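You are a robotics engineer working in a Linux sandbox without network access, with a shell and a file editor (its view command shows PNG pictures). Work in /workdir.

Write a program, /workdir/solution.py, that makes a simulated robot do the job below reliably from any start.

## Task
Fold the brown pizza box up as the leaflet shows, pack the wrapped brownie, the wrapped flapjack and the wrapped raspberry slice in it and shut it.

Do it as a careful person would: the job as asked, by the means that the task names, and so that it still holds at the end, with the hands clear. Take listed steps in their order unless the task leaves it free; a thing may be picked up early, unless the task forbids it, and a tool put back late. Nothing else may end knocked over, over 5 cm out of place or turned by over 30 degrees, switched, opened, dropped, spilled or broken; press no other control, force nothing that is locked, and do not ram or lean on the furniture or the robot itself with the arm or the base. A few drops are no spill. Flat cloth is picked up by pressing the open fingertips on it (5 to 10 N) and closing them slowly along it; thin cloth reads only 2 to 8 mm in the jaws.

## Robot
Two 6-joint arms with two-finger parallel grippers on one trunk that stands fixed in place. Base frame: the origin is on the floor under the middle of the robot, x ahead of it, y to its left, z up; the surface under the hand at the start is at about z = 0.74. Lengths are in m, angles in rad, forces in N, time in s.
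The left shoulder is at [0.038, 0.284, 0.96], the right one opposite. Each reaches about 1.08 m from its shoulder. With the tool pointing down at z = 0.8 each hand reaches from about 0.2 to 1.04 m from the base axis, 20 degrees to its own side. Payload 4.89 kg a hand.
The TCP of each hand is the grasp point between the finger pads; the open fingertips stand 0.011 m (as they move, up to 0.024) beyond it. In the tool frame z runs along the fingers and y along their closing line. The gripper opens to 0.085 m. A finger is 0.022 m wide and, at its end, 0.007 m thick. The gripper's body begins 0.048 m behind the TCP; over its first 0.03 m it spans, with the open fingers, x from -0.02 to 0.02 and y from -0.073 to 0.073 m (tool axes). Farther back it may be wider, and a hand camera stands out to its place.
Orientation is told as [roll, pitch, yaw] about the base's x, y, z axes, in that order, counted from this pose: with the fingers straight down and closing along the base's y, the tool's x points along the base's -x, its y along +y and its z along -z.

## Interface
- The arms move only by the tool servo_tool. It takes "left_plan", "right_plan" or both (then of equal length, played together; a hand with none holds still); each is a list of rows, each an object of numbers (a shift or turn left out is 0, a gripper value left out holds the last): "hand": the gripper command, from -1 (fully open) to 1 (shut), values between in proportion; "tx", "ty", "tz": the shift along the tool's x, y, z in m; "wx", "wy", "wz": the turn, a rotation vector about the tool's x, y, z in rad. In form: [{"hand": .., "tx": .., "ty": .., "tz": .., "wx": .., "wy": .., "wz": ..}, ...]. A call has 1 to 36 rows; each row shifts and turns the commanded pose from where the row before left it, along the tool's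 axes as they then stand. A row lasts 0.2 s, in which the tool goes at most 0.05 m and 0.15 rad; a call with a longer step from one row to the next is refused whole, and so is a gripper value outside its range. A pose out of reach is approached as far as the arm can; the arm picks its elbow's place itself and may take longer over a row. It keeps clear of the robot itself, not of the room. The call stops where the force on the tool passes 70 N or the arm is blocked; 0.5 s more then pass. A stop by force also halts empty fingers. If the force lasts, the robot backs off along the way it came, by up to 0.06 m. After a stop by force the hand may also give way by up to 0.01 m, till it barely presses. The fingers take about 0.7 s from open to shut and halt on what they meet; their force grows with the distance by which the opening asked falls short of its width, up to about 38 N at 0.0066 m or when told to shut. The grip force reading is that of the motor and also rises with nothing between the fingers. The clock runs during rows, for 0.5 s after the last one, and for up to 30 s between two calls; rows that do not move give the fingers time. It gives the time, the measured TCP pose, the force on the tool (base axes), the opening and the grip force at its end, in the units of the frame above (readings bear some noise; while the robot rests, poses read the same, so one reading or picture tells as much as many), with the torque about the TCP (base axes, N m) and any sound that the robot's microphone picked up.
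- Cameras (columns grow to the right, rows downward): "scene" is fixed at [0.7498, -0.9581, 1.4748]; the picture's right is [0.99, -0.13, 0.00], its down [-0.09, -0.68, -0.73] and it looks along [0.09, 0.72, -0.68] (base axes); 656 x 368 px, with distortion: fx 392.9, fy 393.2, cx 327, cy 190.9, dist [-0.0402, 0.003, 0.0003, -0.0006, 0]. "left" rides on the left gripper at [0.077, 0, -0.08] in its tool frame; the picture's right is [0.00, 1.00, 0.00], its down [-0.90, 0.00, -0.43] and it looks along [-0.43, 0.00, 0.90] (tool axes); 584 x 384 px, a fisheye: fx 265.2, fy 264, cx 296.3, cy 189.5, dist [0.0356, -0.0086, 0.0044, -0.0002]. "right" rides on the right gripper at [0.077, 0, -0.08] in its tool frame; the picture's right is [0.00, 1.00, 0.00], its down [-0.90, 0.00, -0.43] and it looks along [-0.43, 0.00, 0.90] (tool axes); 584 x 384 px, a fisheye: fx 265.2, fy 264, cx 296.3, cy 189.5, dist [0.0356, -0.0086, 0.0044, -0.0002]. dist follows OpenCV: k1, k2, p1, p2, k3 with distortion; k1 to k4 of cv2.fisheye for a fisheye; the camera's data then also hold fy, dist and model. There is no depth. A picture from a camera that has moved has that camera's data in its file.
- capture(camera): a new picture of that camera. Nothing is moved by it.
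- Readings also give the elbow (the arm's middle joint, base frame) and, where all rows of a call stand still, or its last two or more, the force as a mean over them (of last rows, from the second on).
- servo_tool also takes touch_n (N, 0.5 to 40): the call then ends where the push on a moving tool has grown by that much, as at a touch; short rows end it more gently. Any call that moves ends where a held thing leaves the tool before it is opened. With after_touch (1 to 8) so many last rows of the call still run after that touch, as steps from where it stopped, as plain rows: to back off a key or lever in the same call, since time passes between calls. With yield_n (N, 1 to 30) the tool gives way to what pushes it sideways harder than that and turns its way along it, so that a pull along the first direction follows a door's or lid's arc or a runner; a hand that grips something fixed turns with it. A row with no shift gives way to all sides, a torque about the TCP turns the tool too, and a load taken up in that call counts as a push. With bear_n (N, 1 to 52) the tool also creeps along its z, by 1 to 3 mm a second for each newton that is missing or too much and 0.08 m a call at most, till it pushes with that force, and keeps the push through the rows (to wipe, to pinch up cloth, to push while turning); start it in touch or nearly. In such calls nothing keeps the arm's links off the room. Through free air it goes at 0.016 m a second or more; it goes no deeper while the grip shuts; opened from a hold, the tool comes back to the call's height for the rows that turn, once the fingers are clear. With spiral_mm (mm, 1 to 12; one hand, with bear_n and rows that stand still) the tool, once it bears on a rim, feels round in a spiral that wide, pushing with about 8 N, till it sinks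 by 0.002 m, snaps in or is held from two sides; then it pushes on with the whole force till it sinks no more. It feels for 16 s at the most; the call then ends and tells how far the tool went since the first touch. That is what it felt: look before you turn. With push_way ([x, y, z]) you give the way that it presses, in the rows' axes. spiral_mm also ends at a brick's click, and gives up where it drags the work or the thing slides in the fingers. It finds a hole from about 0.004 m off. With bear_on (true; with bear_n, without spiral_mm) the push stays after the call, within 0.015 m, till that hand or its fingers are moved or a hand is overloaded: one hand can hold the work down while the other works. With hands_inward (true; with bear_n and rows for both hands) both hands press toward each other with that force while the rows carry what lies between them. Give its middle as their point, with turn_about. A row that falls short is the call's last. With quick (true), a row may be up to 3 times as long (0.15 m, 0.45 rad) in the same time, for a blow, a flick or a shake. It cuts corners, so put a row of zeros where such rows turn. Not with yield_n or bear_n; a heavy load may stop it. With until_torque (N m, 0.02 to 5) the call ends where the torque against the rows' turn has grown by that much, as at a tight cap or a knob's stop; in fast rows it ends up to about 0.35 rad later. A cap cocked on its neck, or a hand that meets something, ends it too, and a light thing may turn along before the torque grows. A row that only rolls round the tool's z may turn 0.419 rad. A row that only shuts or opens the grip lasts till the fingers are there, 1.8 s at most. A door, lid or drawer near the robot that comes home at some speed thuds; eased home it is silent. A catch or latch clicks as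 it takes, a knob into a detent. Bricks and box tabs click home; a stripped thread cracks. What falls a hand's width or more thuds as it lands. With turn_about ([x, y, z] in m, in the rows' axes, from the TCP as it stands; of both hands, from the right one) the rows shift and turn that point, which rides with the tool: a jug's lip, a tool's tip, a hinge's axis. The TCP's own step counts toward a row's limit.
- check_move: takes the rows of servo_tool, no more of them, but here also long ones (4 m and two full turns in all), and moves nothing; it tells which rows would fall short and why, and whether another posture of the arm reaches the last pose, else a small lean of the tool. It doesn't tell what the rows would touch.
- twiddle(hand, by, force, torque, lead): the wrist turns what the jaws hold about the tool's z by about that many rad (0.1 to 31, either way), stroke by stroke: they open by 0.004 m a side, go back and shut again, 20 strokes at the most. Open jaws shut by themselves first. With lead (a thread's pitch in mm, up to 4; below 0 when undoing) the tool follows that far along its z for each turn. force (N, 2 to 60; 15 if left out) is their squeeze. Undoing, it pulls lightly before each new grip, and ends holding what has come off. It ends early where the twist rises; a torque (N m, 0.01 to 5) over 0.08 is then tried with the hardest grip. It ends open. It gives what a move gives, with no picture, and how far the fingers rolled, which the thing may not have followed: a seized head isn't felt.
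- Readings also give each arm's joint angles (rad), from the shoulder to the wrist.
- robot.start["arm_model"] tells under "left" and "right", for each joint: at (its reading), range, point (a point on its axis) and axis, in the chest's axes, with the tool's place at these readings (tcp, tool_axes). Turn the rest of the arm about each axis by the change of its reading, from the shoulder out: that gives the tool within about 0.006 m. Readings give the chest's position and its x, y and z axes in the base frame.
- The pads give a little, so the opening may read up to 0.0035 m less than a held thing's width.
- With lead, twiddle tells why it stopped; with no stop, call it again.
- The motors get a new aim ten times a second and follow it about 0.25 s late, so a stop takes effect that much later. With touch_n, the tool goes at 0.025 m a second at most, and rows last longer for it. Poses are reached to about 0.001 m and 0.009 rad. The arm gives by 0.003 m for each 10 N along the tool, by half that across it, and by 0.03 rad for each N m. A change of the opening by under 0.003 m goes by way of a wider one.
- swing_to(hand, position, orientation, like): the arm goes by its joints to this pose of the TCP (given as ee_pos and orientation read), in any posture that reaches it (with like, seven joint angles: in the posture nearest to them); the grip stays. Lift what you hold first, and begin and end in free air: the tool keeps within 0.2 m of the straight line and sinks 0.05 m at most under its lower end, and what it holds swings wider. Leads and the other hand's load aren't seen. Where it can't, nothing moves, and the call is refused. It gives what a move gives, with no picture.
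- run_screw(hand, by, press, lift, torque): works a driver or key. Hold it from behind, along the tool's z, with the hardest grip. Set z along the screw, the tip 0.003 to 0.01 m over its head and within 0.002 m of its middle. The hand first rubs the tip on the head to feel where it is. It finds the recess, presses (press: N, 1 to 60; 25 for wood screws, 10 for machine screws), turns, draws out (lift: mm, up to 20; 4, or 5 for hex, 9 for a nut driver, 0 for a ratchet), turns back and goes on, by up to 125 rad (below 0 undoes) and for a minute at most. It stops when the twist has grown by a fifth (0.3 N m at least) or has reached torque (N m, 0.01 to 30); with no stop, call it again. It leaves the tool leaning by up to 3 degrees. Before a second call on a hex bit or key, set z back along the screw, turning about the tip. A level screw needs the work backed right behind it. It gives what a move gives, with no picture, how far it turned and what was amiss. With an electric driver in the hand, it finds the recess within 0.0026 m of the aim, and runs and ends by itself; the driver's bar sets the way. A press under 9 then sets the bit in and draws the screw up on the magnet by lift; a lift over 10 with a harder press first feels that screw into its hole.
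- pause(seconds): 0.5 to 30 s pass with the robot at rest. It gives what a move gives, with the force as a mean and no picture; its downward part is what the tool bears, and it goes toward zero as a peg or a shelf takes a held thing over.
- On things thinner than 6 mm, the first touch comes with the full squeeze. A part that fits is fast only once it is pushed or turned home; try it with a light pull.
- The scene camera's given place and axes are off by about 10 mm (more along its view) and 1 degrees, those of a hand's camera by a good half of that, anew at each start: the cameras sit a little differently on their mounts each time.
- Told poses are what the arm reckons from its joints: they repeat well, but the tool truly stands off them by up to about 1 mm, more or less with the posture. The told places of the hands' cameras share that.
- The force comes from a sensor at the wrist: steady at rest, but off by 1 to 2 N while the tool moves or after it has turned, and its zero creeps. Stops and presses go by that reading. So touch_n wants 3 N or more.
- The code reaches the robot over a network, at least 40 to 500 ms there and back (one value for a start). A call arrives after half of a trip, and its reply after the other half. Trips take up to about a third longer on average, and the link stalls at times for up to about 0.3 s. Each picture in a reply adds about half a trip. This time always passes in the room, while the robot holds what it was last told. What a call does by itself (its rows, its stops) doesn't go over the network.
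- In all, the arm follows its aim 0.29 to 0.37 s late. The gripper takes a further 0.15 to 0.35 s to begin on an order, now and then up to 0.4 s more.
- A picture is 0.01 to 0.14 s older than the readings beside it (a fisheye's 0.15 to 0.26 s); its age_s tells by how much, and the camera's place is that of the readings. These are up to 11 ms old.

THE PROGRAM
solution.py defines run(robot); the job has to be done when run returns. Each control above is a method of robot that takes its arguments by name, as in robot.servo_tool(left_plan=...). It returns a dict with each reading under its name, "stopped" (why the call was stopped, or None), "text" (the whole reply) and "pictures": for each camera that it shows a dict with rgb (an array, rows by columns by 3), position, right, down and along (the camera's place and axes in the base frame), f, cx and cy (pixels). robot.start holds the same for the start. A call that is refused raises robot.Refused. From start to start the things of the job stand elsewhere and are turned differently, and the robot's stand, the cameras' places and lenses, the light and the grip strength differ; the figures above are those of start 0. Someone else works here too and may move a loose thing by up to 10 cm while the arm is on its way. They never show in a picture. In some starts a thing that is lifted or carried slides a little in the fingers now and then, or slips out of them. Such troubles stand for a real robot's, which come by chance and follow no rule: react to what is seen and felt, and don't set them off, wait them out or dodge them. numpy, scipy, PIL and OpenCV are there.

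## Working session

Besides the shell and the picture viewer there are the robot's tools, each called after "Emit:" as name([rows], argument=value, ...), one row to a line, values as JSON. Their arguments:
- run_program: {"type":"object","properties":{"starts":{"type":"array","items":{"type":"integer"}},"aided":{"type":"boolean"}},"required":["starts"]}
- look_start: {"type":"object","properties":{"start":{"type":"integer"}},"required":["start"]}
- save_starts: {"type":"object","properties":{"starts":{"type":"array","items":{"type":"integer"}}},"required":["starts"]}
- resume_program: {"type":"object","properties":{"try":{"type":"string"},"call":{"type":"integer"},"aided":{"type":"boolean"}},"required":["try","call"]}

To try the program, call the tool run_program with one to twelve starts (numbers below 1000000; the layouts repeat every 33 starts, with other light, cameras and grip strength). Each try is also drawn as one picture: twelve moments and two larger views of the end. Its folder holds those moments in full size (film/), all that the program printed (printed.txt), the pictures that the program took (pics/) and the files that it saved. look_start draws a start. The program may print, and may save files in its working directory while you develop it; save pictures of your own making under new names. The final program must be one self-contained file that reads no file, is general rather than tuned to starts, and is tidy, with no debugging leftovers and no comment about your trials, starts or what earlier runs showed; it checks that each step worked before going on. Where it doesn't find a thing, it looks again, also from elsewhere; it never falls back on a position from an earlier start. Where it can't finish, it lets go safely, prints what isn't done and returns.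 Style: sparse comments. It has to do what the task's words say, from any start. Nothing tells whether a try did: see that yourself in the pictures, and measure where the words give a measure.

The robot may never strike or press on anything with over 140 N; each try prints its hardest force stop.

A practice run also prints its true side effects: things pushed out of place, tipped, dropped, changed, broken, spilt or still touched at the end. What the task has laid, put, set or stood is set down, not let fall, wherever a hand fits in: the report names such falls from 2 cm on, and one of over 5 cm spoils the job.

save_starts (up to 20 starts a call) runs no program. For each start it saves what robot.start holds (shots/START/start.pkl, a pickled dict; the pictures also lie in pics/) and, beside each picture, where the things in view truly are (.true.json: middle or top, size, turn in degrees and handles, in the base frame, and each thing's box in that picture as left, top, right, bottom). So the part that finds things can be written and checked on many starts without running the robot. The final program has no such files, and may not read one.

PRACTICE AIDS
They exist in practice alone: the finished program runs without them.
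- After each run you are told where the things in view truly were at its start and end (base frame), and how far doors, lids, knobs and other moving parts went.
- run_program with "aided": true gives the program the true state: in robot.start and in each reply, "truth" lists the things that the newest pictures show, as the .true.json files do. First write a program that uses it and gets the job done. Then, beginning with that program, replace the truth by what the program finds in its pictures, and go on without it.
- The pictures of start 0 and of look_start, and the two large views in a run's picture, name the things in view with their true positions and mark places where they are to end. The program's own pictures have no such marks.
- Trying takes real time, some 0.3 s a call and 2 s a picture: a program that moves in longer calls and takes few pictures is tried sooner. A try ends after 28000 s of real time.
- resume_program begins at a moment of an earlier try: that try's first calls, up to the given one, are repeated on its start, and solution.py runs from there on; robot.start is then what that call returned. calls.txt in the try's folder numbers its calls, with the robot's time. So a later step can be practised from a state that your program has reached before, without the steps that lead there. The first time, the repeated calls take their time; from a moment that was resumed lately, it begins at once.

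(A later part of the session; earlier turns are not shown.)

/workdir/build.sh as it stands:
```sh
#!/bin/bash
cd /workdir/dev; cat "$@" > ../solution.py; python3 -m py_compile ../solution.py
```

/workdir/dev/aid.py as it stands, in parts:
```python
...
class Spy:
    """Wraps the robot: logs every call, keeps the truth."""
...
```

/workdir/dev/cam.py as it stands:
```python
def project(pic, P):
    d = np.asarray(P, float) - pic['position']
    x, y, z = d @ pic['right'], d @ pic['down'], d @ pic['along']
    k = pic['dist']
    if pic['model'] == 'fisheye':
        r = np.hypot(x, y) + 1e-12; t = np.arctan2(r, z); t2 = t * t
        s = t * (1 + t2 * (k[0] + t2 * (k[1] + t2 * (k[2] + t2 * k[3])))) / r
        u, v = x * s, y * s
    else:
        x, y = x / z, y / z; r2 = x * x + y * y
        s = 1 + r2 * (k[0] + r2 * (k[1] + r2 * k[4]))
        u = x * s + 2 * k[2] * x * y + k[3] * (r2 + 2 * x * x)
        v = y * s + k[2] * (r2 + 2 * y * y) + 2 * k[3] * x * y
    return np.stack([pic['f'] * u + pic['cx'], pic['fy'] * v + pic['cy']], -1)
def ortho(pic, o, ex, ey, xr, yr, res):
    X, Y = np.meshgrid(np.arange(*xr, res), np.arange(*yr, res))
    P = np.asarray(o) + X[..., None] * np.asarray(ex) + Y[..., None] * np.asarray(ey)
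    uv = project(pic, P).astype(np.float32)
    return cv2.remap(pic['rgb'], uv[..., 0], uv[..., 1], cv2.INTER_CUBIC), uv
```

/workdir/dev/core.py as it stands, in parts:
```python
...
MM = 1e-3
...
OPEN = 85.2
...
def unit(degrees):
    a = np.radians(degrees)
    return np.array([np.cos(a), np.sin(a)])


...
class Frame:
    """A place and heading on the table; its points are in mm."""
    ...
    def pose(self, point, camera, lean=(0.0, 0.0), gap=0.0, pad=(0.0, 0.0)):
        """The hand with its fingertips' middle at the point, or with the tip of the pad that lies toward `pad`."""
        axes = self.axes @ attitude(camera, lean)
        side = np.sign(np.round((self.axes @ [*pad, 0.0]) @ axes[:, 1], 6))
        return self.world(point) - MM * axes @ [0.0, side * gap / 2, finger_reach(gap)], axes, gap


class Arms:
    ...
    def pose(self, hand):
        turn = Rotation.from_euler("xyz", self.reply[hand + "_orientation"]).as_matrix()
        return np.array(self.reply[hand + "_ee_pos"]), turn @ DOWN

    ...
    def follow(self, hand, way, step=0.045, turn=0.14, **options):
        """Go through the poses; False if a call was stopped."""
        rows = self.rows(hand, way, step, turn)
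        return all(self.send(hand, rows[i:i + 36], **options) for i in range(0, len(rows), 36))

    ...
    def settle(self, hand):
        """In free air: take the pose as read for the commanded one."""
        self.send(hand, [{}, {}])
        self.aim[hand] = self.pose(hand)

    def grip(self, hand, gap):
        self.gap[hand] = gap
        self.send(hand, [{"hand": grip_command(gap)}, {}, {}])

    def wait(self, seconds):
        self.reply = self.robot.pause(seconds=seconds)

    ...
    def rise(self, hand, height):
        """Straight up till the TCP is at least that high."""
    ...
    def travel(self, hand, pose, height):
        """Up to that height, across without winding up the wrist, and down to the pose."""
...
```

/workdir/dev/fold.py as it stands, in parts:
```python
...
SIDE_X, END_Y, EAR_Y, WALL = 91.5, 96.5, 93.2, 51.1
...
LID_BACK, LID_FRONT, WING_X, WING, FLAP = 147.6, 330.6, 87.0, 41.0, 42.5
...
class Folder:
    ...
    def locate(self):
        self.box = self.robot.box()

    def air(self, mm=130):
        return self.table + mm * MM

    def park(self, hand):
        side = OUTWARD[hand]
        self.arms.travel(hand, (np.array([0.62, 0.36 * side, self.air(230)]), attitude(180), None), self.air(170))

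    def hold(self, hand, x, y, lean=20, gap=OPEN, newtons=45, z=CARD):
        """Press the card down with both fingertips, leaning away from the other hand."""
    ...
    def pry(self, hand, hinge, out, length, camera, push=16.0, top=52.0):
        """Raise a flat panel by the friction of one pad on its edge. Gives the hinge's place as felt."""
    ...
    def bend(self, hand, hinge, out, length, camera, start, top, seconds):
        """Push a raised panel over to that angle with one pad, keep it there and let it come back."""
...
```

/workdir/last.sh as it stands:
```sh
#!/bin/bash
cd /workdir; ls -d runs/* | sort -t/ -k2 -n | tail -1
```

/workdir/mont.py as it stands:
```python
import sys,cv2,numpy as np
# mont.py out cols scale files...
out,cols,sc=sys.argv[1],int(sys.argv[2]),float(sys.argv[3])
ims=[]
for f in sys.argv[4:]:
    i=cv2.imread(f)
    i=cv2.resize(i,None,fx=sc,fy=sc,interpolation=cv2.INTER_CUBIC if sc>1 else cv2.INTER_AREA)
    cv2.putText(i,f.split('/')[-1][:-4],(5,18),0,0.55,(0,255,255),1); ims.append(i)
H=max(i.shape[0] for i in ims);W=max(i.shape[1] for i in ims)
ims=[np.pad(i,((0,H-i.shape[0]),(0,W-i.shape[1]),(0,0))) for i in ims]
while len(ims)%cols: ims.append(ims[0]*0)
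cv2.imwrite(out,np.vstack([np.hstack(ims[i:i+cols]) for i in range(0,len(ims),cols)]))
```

View /workdir/tmp/m.png

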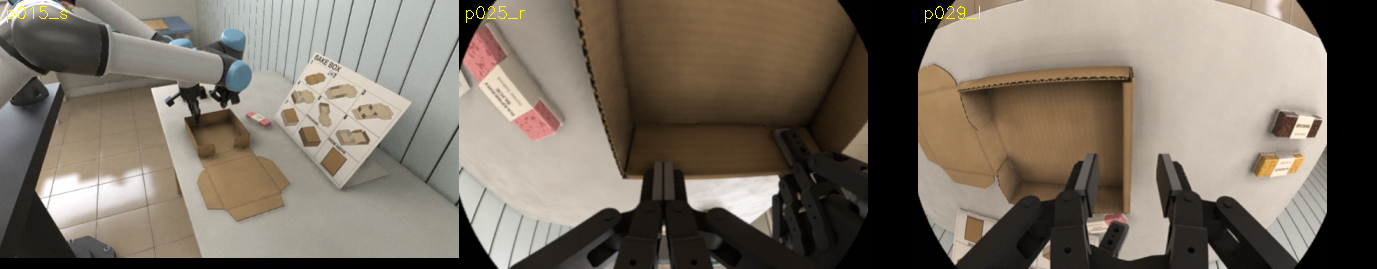

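```bash
cd /workdir
cat > tmp/o.py <<'EOF'
import pickle,sys,numpy as np,cv2
exec(open('/workdir/dev/core.py').read()); exec(open('/workdir/dev/cam.py').read())
import glob
print(glob.glob('/workdir/runs/00[3-9]*/*.pkl')[:40])
EOF
python3 tmp/o.py; ls tmp
```

```text
['/workdir/runs/003_start0/l0.pkl', '/workdir/runs/003_start0/a0.pkl', '/workdir/runs/003_start0/b0.pkl', '/workdir/runs/003_start0/b2.pkl', '/workdir/runs/003_start0/b1.pkl', '/workdir/runs/005_start22/r20.pkl', '/workdir/runs/005_start22/s99.pkl', '/workdir/runs/005_start22/s20.pkl', '/workdir/runs/005_start22/r90.pkl', '/workdir/runs/005_start22/s0.pkl', '/workdir/runs/005_start22/r0.pkl', '/workdir/runs/005_start22/s90.pkl', '/workdir/runs/004_start0/l6.pkl', '/workdir/runs/004_start0/l8.pkl', '/workdir/runs/004_start0/full.pkl', '/workdir/runs/004_start0/l7.pkl', '/workdir/runs/004_start0/l5.pkl', '/workdir/runs/004_start0/l3.pkl', '/workdir/runs/004_start0/l0.pkl', '/workdir/runs/004_start0/l4.pkl', '/workdir/runs/004_start0/l1.pkl', '/workdir/runs/004_start0/l2.pkl', '/workdir/runs/008_start22/r20.pkl', '/workdir/runs/008_start22/r99.pkl', '/workdir/runs/008_start22/r90.pkl', '/workdir/runs/009_start22/r99.pkl', '/workdir/runs/009_start22/s20.pkl', '/workdir/runs/009_start22/l0.pkl', '/workdir/runs/009_start22/s90.pkl']
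L.py
log.txt
m.png
o.py
ov0.png
ov12.png
ov24.png
```

```bash
cd /workdir && cat > tmp/o.py <<'EOF'
import pickle,sys,numpy as np,cv2
exec(open('/workdir/dev/core.py').read()); exec(open('/workdir/dev/cam.py').read())
ims=[]
for f in ['runs/005_start22/r0.pkl','runs/009_start22/l0.pkl']:
    d=pickle.load(open(f,'rb'))
    p=d[0] if isinstance(d,tuple) else d
    print(type(d), p.keys() if hasattr(p,'keys') else None)
    B=Frame(0.745,-0.111,1.0,0.743)
    im,_=ortho(p,B.origin,B.axes[:,1]*MM,B.axes[:,0]*MM,(-390,220),(-160,160),0.5)
    ims.append(im[...,::-1])
cv2.imwrite('tmp/m.png',np.vstack(ims))
EOF
python3 tmp/o.py
```

```text
<class 'dict'> dict_keys(['position', 'right', 'down', 'along', 'f', 'cx', 'cy', 'fy', 'dist', 'model', 'age_s', 'rgb'])
<class 'dict'> dict_keys(['position', 'right', 'down', 'along', 'f', 'cx', 'cy', 'fy', 'dist', 'model', 'age_s', 'rgb'])
```

View /workdir/tmp/m.png

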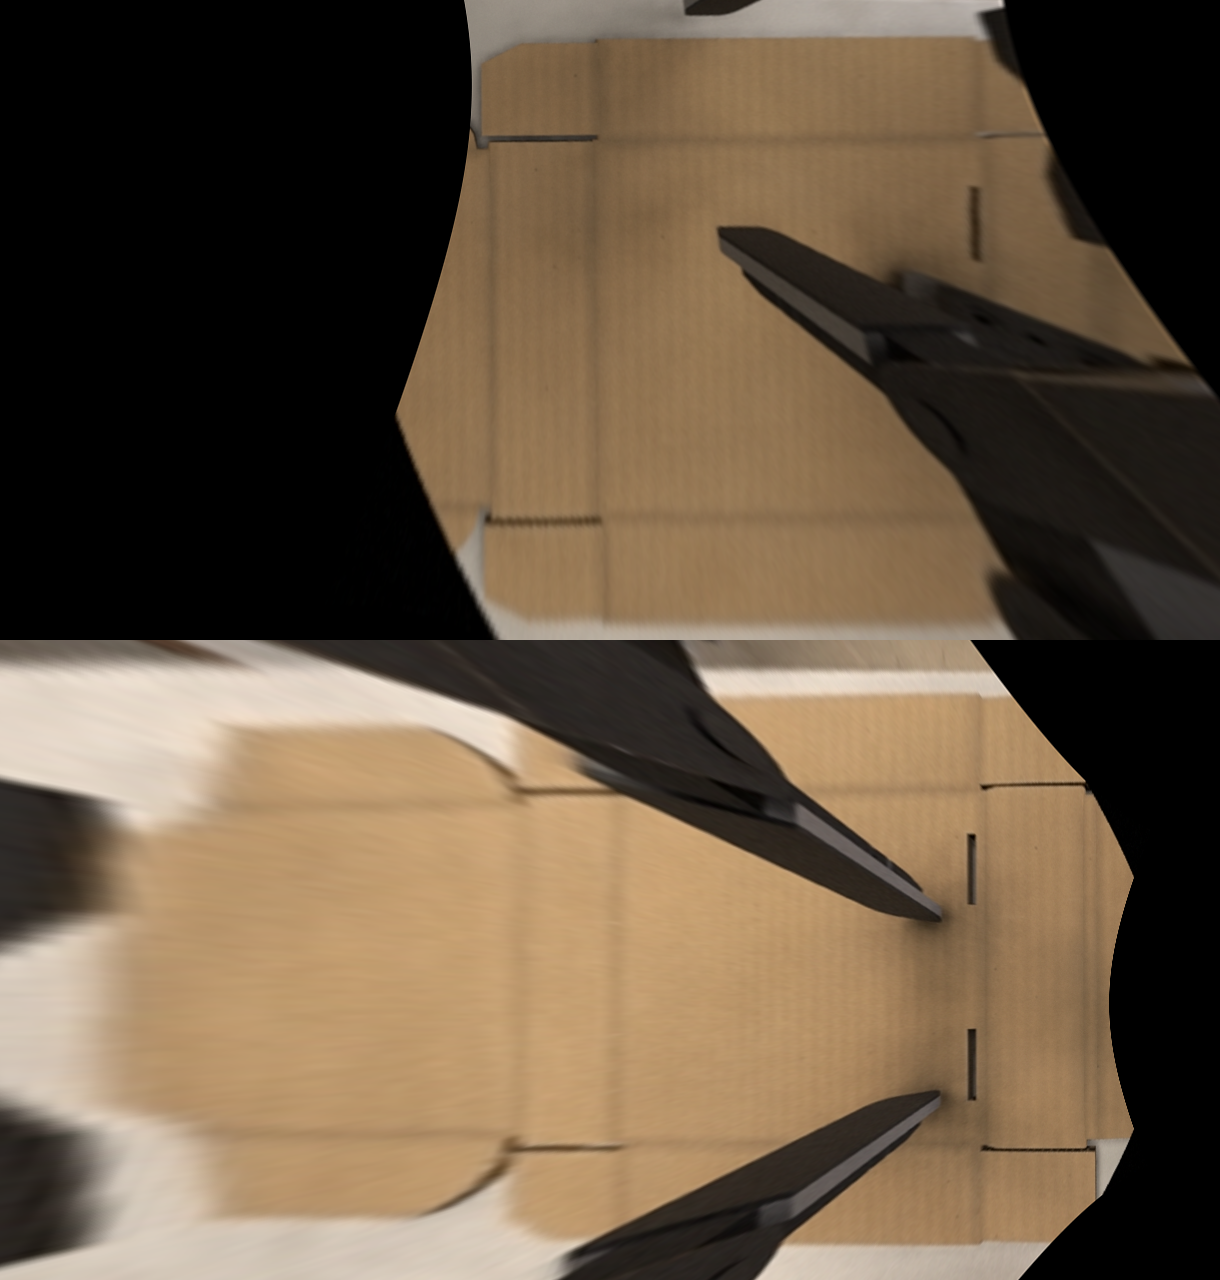

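```bash
cd /workdir && cat > dev/t8.py <<'EOF'

def lid_point(alpha, beta, r, off=1.5):
    a, t = np.radians(alpha), np.radians(alpha + beta)
    return np.array([-END_Y - WALL * np.cos(a) - r * np.cos(t) - off * np.sin(t), 1.5 + WALL * np.sin(a) + r * np.sin(t) - off * np.cos(t)])

def wings(f):
    f.park('right')
    f.hold('left', 0, -150, lean=22); f.locate()
    for sx in (-1, 1):
        f.robot.tag = 'WING %d' % sx
        hinge = f.pry('right', np.array([sx * WING_X, -262.0]), (sx, 0), WING, 270)
        f.bend('right', hinge, (sx, 0), WING, 270, 58, 160, 10)
    f.robot.tag = 'FLAP'; f.locate()
    hinge = f.pry('right', np.array([0, -LID_FRONT]), (0, -1), FLAP, 180)
    f.bend('right', hinge, (0, -1), FLAP, 180, 58, 168, 10)
    f.park('left')

def lift(f):
    A = f.arms; f.locate(); B = f.box; f.robot.tag = 'LIFT'
    def pinch(a, back=0.0, gap=None):
        y, z = np.array([-262 + END_Y, 13.5]) + back * unit(125)
        c, s = unit(a)
        place, axes, _ = B.pose((-WING_X, -END_Y + y * c + z * s, 1.5 - y * s + z * c), 270, (0, a - 35), 3)
        return place, axes, gap
    A.travel('right', pinch(0, 50, 30), f.air())
    A.follow('right', [pinch(0)])
    A.grip('right', 0)
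    for a in (30, 60, 88):
        A.follow('right', [pinch(b) for b in np.linspace(a - 28, a, 7)])
    A.wait(8)
    A.grip('right', 30)
    A.follow('right', [pinch(88, 50)])

def wipe(f, every=2):
    A = f.arms; f.locate(); B = f.box; f.robot.tag = 'WIPE'
    def tips(alpha, beta, r, lean, off=1.5):
        return B.pose((0, *(lid_point(alpha, beta, r, off) - 11 * unit(lean))), 270, (0, -lean), OPEN)
    A.travel('right', tips(40, 0, 170, 35, 12), f.air(290))
    stop = lambda y: B.pose((0, y + 9, 32), 90, (0, 35), OPEN)
    A.travel('left', stop(110), f.air()); A.follow('left', [stop(98.5)])
    path = [(50, 2, 168, 35), (62, 12, 165, 35), (72, 30, 160, 35), (85, 22, 100, 35), (91, 20, 38, 35), (91, 30, 40, 33), (91, 40, 46, 30), (91, 50, 56, 28),
            (91, 60, 72, 25), (91, 70, 95, 22), (90, 78, 125, 20), (90, 84, 145, 20), (90, 88, 150, 20), (90, 91, 150, 20), (90, 93, 150, 20)]
    for p in path:
        A.follow('right', [tips(*p)], step=0.01)
        if p[1] in (20, 60, 93): f.robot.capture(camera='scene')
    A.wait(10)
    A.follow('right', [tips(90, 80, 150, 20)]); A.rise('right', f.air(290))
    f.robot.capture(camera='scene'); A.wait(5)

def run(robot):
    robot = Spy(robot); f = Folder(robot); A = f.arms
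    A.gap['left'] = 40; A.gap['right'] = 0; A.settle('left'); A.settle('right'); f.locate()
    wings(f); robot.capture(camera='scene'); lift(f); wipe(f)
EOF
./build.sh core.py aid.py fold.py t8.py
```

```text
(no output)
```

Emit:
resume_program(try="029_start22", call=135, aided=true)

```text
start 22: the program crashed; ended at 375 s after 24 calls; force stops 0; side effects: bake box back is still touched; bake box lid is still touched; bake box left dust is still touched; picture: runs/030_start22/film.png
truly, at the start (base frame, m): brown pizza box middle [0.745, -0.111, 0.741], turned -179.0 degrees; wrapped brownie middle [0.742, 0.171, 0.751], turned -93.0 degrees; brown pizza box inside top [0.745, -0.113, 0.743], turned -179.0 degrees; wrapped flapjack middle [0.827, 0.169, 0.751], turned 63.0 degrees; wrapped raspberry slice middle [0.949, -0.035, 0.751], turned -70.0 degrees; brown pizza box right back ear middle [0.631, -0.236, 0.741], turned to 0.0 degrees (shut 90.0, open 0.0); brown pizza box back wall middle [0.748, -0.233, 0.741], turned to -0.0 degrees (shut 90.0, open 0.0); brown pizza box right lid wing middle [0.644, -0.356, 0.741], turned to 0.0 degrees (shut 90.0, open 0.0); brown pizza box right side middle [0.628, -0.114, 0.741], turned to 0.0 degrees (shut 90.0, open 0.0); brown pizza box inner wall middle [0.741, 0.068, 0.741], turned to 0.0 degrees (shut 90.0, open 0.0); brown pizza box lid middle [0.751, -0.35, 0.741], turned to 0.0 degrees (shut 90.0, open 0.0); brown pizza box right front ear middle [0.625, 0.009, 0.741], turned to -0.0 degrees (shut 90.0, open 0.0); brown pizza box wall top middle [0.742, 0.04, 0.741], turned to -0.0 degrees (shut 90.0, open 0.0); brown pizza box front wall middle [0.742, 0.011, 0.741],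 turned to -0.0 degrees (shut 90.0, open 0.0); brown pizza box left back ear middle [0.865, -0.23, 0.741], turned to 0.0 degrees (shut 90.0, open 0.0); brown pizza box left lid wing middle [0.858, -0.351, 0.741], turned to 0.0 degrees (shut 90.0, open 0.0)
truly, at the end (base frame, m): brown pizza box middle [0.759, -0.073, 0.741], turned -176.0 degrees; wrapped brownie middle [0.72, 0.289, 0.751], turned 90.0 degrees; brown pizza box inside top [0.759, -0.074, 0.743], turned -176.0 degrees; wrapped flapjack middle [0.8, 0.29, 0.751], turned -90.0 degrees; wrapped raspberry slice middle [0.949, -0.035, 0.751], turned -70.0 degrees; brown pizza box back wall middle [0.768, -0.195, 0.741], turned to -0.1 degrees (shut 90.0, open 0.0); brown pizza box lid middle [0.776, -0.311, 0.741], turned to 0.2 degrees (shut 90.0, open 0.0); brown pizza box left lid wing middle [0.883, -0.307, 0.742], turned to 0.6 degrees (shut 90.0, open 0.0); brown pizza box right back ear middle [0.702, -0.17, 0.768], turned to 90.1 degrees (shut 90.0, open 0.0); brown pizza box left back ear middle [0.829, -0.16, 0.768], turned to 91.2 degrees (shut 90.0, open 0.0); brown pizza box lid flap middle [0.785, -0.424, 0.742], turned to 0.0 degrees (shut 90.0, open 0.0); brown pizza box right lid wing middle [0.67, -0.323, 0.745], turned to 8.9 degrees (shut 90.0, open 0.0); brown pizza box right side middle [0.667, -0.079, 0.767], turned to 88.8 degrees (shut 90.0, open 0.0); brown pizza box left side middle [0.851, -0.066, 0.767], turned to 88.8 degrees (shut 90.0, open 0.0); brown pizza box inner wall middle [0.752, 0.017, 0.769], turned to 98.5 degrees (shut 90.0, open 0.0); brown pizza box wall top middle [0.752, 0.021, 0.793], turned to 80.6 degrees (shut 90.0, open 0.0)
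truly, parts that move: brown pizza box right back ear turns from 90 (shut) to 0 (open) degrees: 0 at the start, 0 to 90.2 on the way, 90.1 at the end; brown pizza box back wall turns from 90 (shut) to 0 (open) degrees: -0 at the start, -0.9 to 0.4 on the way, -0.1 at the end; brown pizza box right lid wing turns from 90 (shut) to 0 (open) degrees: 0 at the start, 0 to 11.4 on the way, 8.9 at the end; brown pizza box right side turns from 90 (shut) to 0 (open) degrees: 0 at the start, 0 to 88.9 on the way, 88.8 at the end; brown pizza box inner wall turns from 90 (shut) to 0 (open) degrees: 0 at the start, 0 to 125 on the way, 98.5 at the end; brown pizza box lid turns from 90 (shut) to 0 (open) degrees: 0 at the start, -0.4 to 8.9 on the way, 0.2 at the end; brown pizza box right front ear turns from 90 (shut) to 0 (open) degrees: -0 at the start, -0 to 92 on the way, 89.6 at the end; brown pizza box wall top turns from 90 (shut) to 0 (open) degrees: -0 at the start, -0 to 82.4 on the way, 80.6 at the end
Traceback (most recent call last):
  File "solution.py", line 398, in run
    wings(f); robot.capture(camera='scene'); lift(f); wipe(f)
    ~~~~~^^^
  File "solution.py", line 357, in wings
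    f.bend('right', hinge, (sx, 0), WING, 270, 58, 160, 10)
    ~~~~~~^^^^^^^^^^^^^^^^^^^^^^^^^^^^^^^^^^^^^^^^^^^^^^^^^
  File "solution.py", line 314, in bend
    self.arms.follow(hand, [pad(a) for a in np.linspace(start, top, int((top - start) / 6) + 1)])
                            ~~~^^^
  File "solution.py", line 312, in pad
    return self.box.pose((*(hinge + u * out), max(v + 1.5, 1.5)), camera, 4 * out, OPEN, out)
                            ~~~~~~^~~~~~~~~
TypeError: unsupported operand type(s) for +: 'NoneType' and 'float'
```

```bash
cd /workdir && cat $(./last.sh)/log.txt | grep -E '=|[A-Z]{3}|stop|click' | cut -c1-200; python3 mont.py tmp/m.png 3 0.7 $(./last.sh)/p*.png
```

```text
#7 335s L(-0.0,-149.8,5.7) F(-8,3,45) w86 box=(756,-76,741)-179/t0 LID=1
#8 340s WING -1 R(-91.4,-262.1,13.3) F(2,5,-2) w85
#11 344s R(-85.0,-262.5,2.7) F(-13,2,4) w86 box=(757,-76,741)-179/t0
#12 346s R(-71.4,-263.3,27.6) F(-12,1,-4) w86 box=(758,-75,741)-176/t0 RW=11 LID=9
#13 351s R(-14.8,-262.3,16.5) F(2,5,-3) w85 box=(758,-73,741)-175/t0 LID=1 RW=9
#17 368s WING 1 R(92.4,-261.7,13.9) F(2,5,-2) w85
#18 368s R(92.0,-262.1,6.7) F(2,5,-1) w85 box=(758,-73,742)-175/t0 LID=0
#19 370s R(82.3,-261.7,5.4) F(6,5,3) w86 box=(758,-73,741)-175/t0
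#24 375s R(60.3,-263.1,5.3) F(14,4,2) w86 box=(759,-73,741)-176/t0 LW=1[ WARN:0@0.011] global loadsave.cpp:275 findDecoder imread_('runs/030_start22/p*.png'): can't open/read file: check file path/integrity
Traceback (most recent call last):
  File "/workdir/mont.py", line 7, in <module>
    i=cv2.resize(i,None,fx=sc,fy=sc,interpolation=cv2.INTER_CUBIC if sc>1 else cv2.INTER_AREA)
cv2.error: OpenCV(4.12.0) /io/opencv/modules/imgproc/src/resize.cpp:4208: error: (-215:Assertion failed) !ssize.empty() in function 'resize'
```

View /workdir/tmp/m.png

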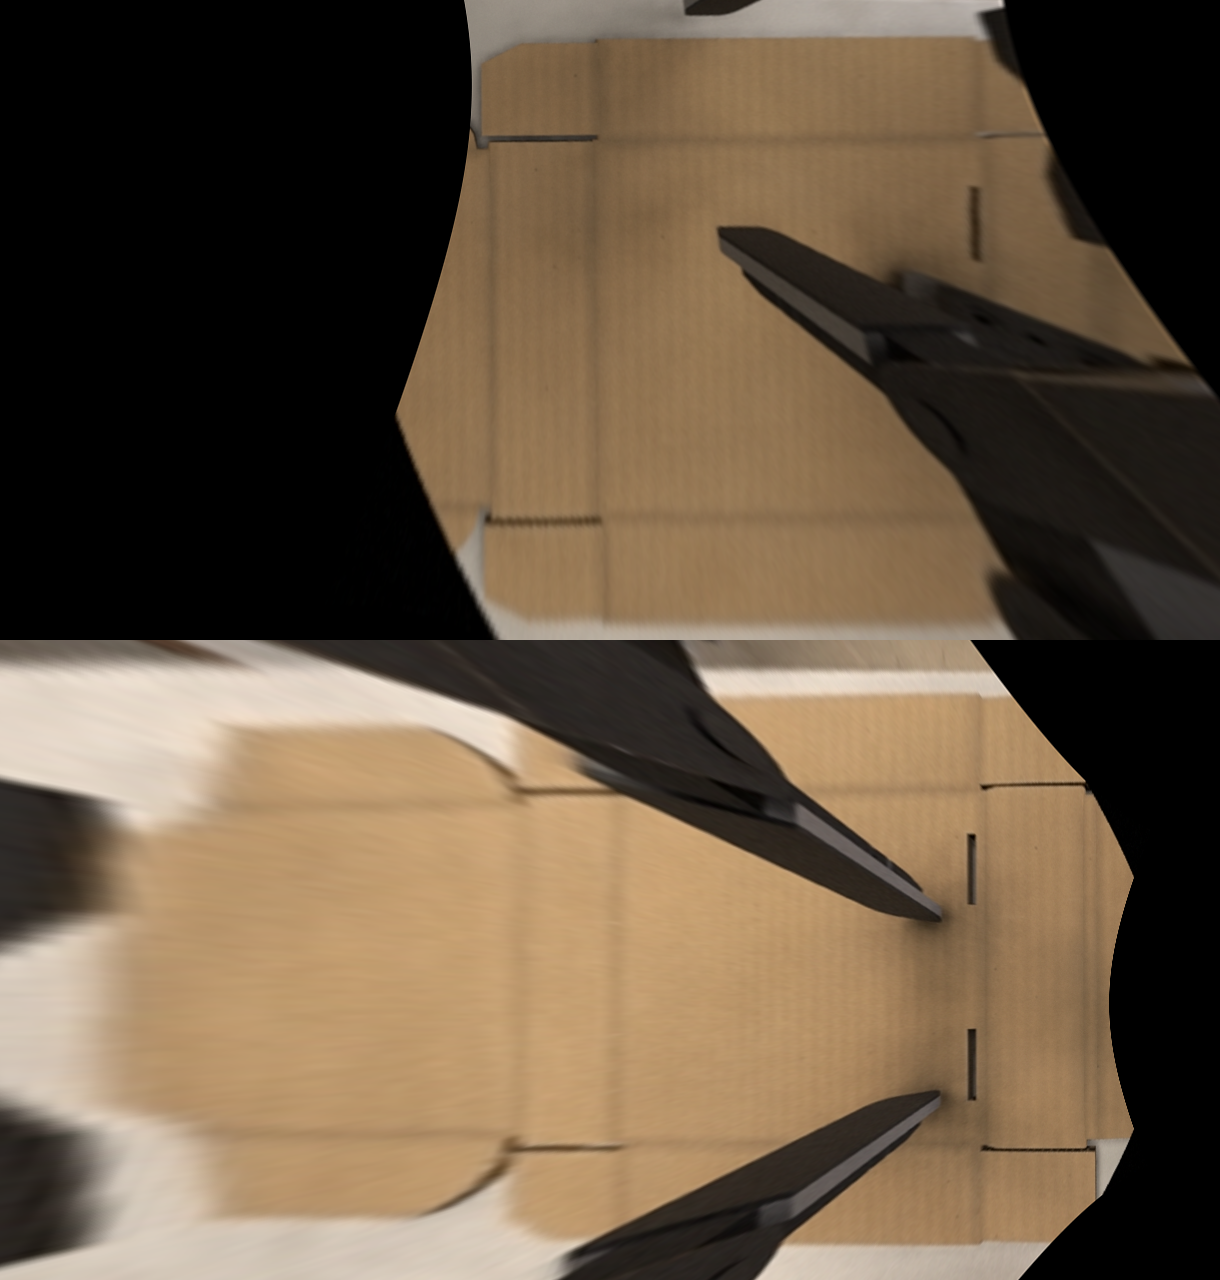

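```bash
cd /workdir && ls dev runs | head -80
```

```text
dev:
aid.py
cam.py
core.py
e1.py
e2.py
e3.py
fold.py
lib0.py
t1.py
t2.py
t3.py
t4.py
t5.py
t6.py
t7.py
t8.py

runs:
003_start0
004_start0
005_start22
006_start22
007_start22
008_start22
009_start22
010_start22
011_start22
012_start22
013_start22
014_start22
015_start22
016_start22
017_start22
018_start22
019_start22
020_start22
021_start22
022_start22
023_start22
024_start22
025_start22
026_start22
027_start22
028_start22
029_start22
030_start22
```

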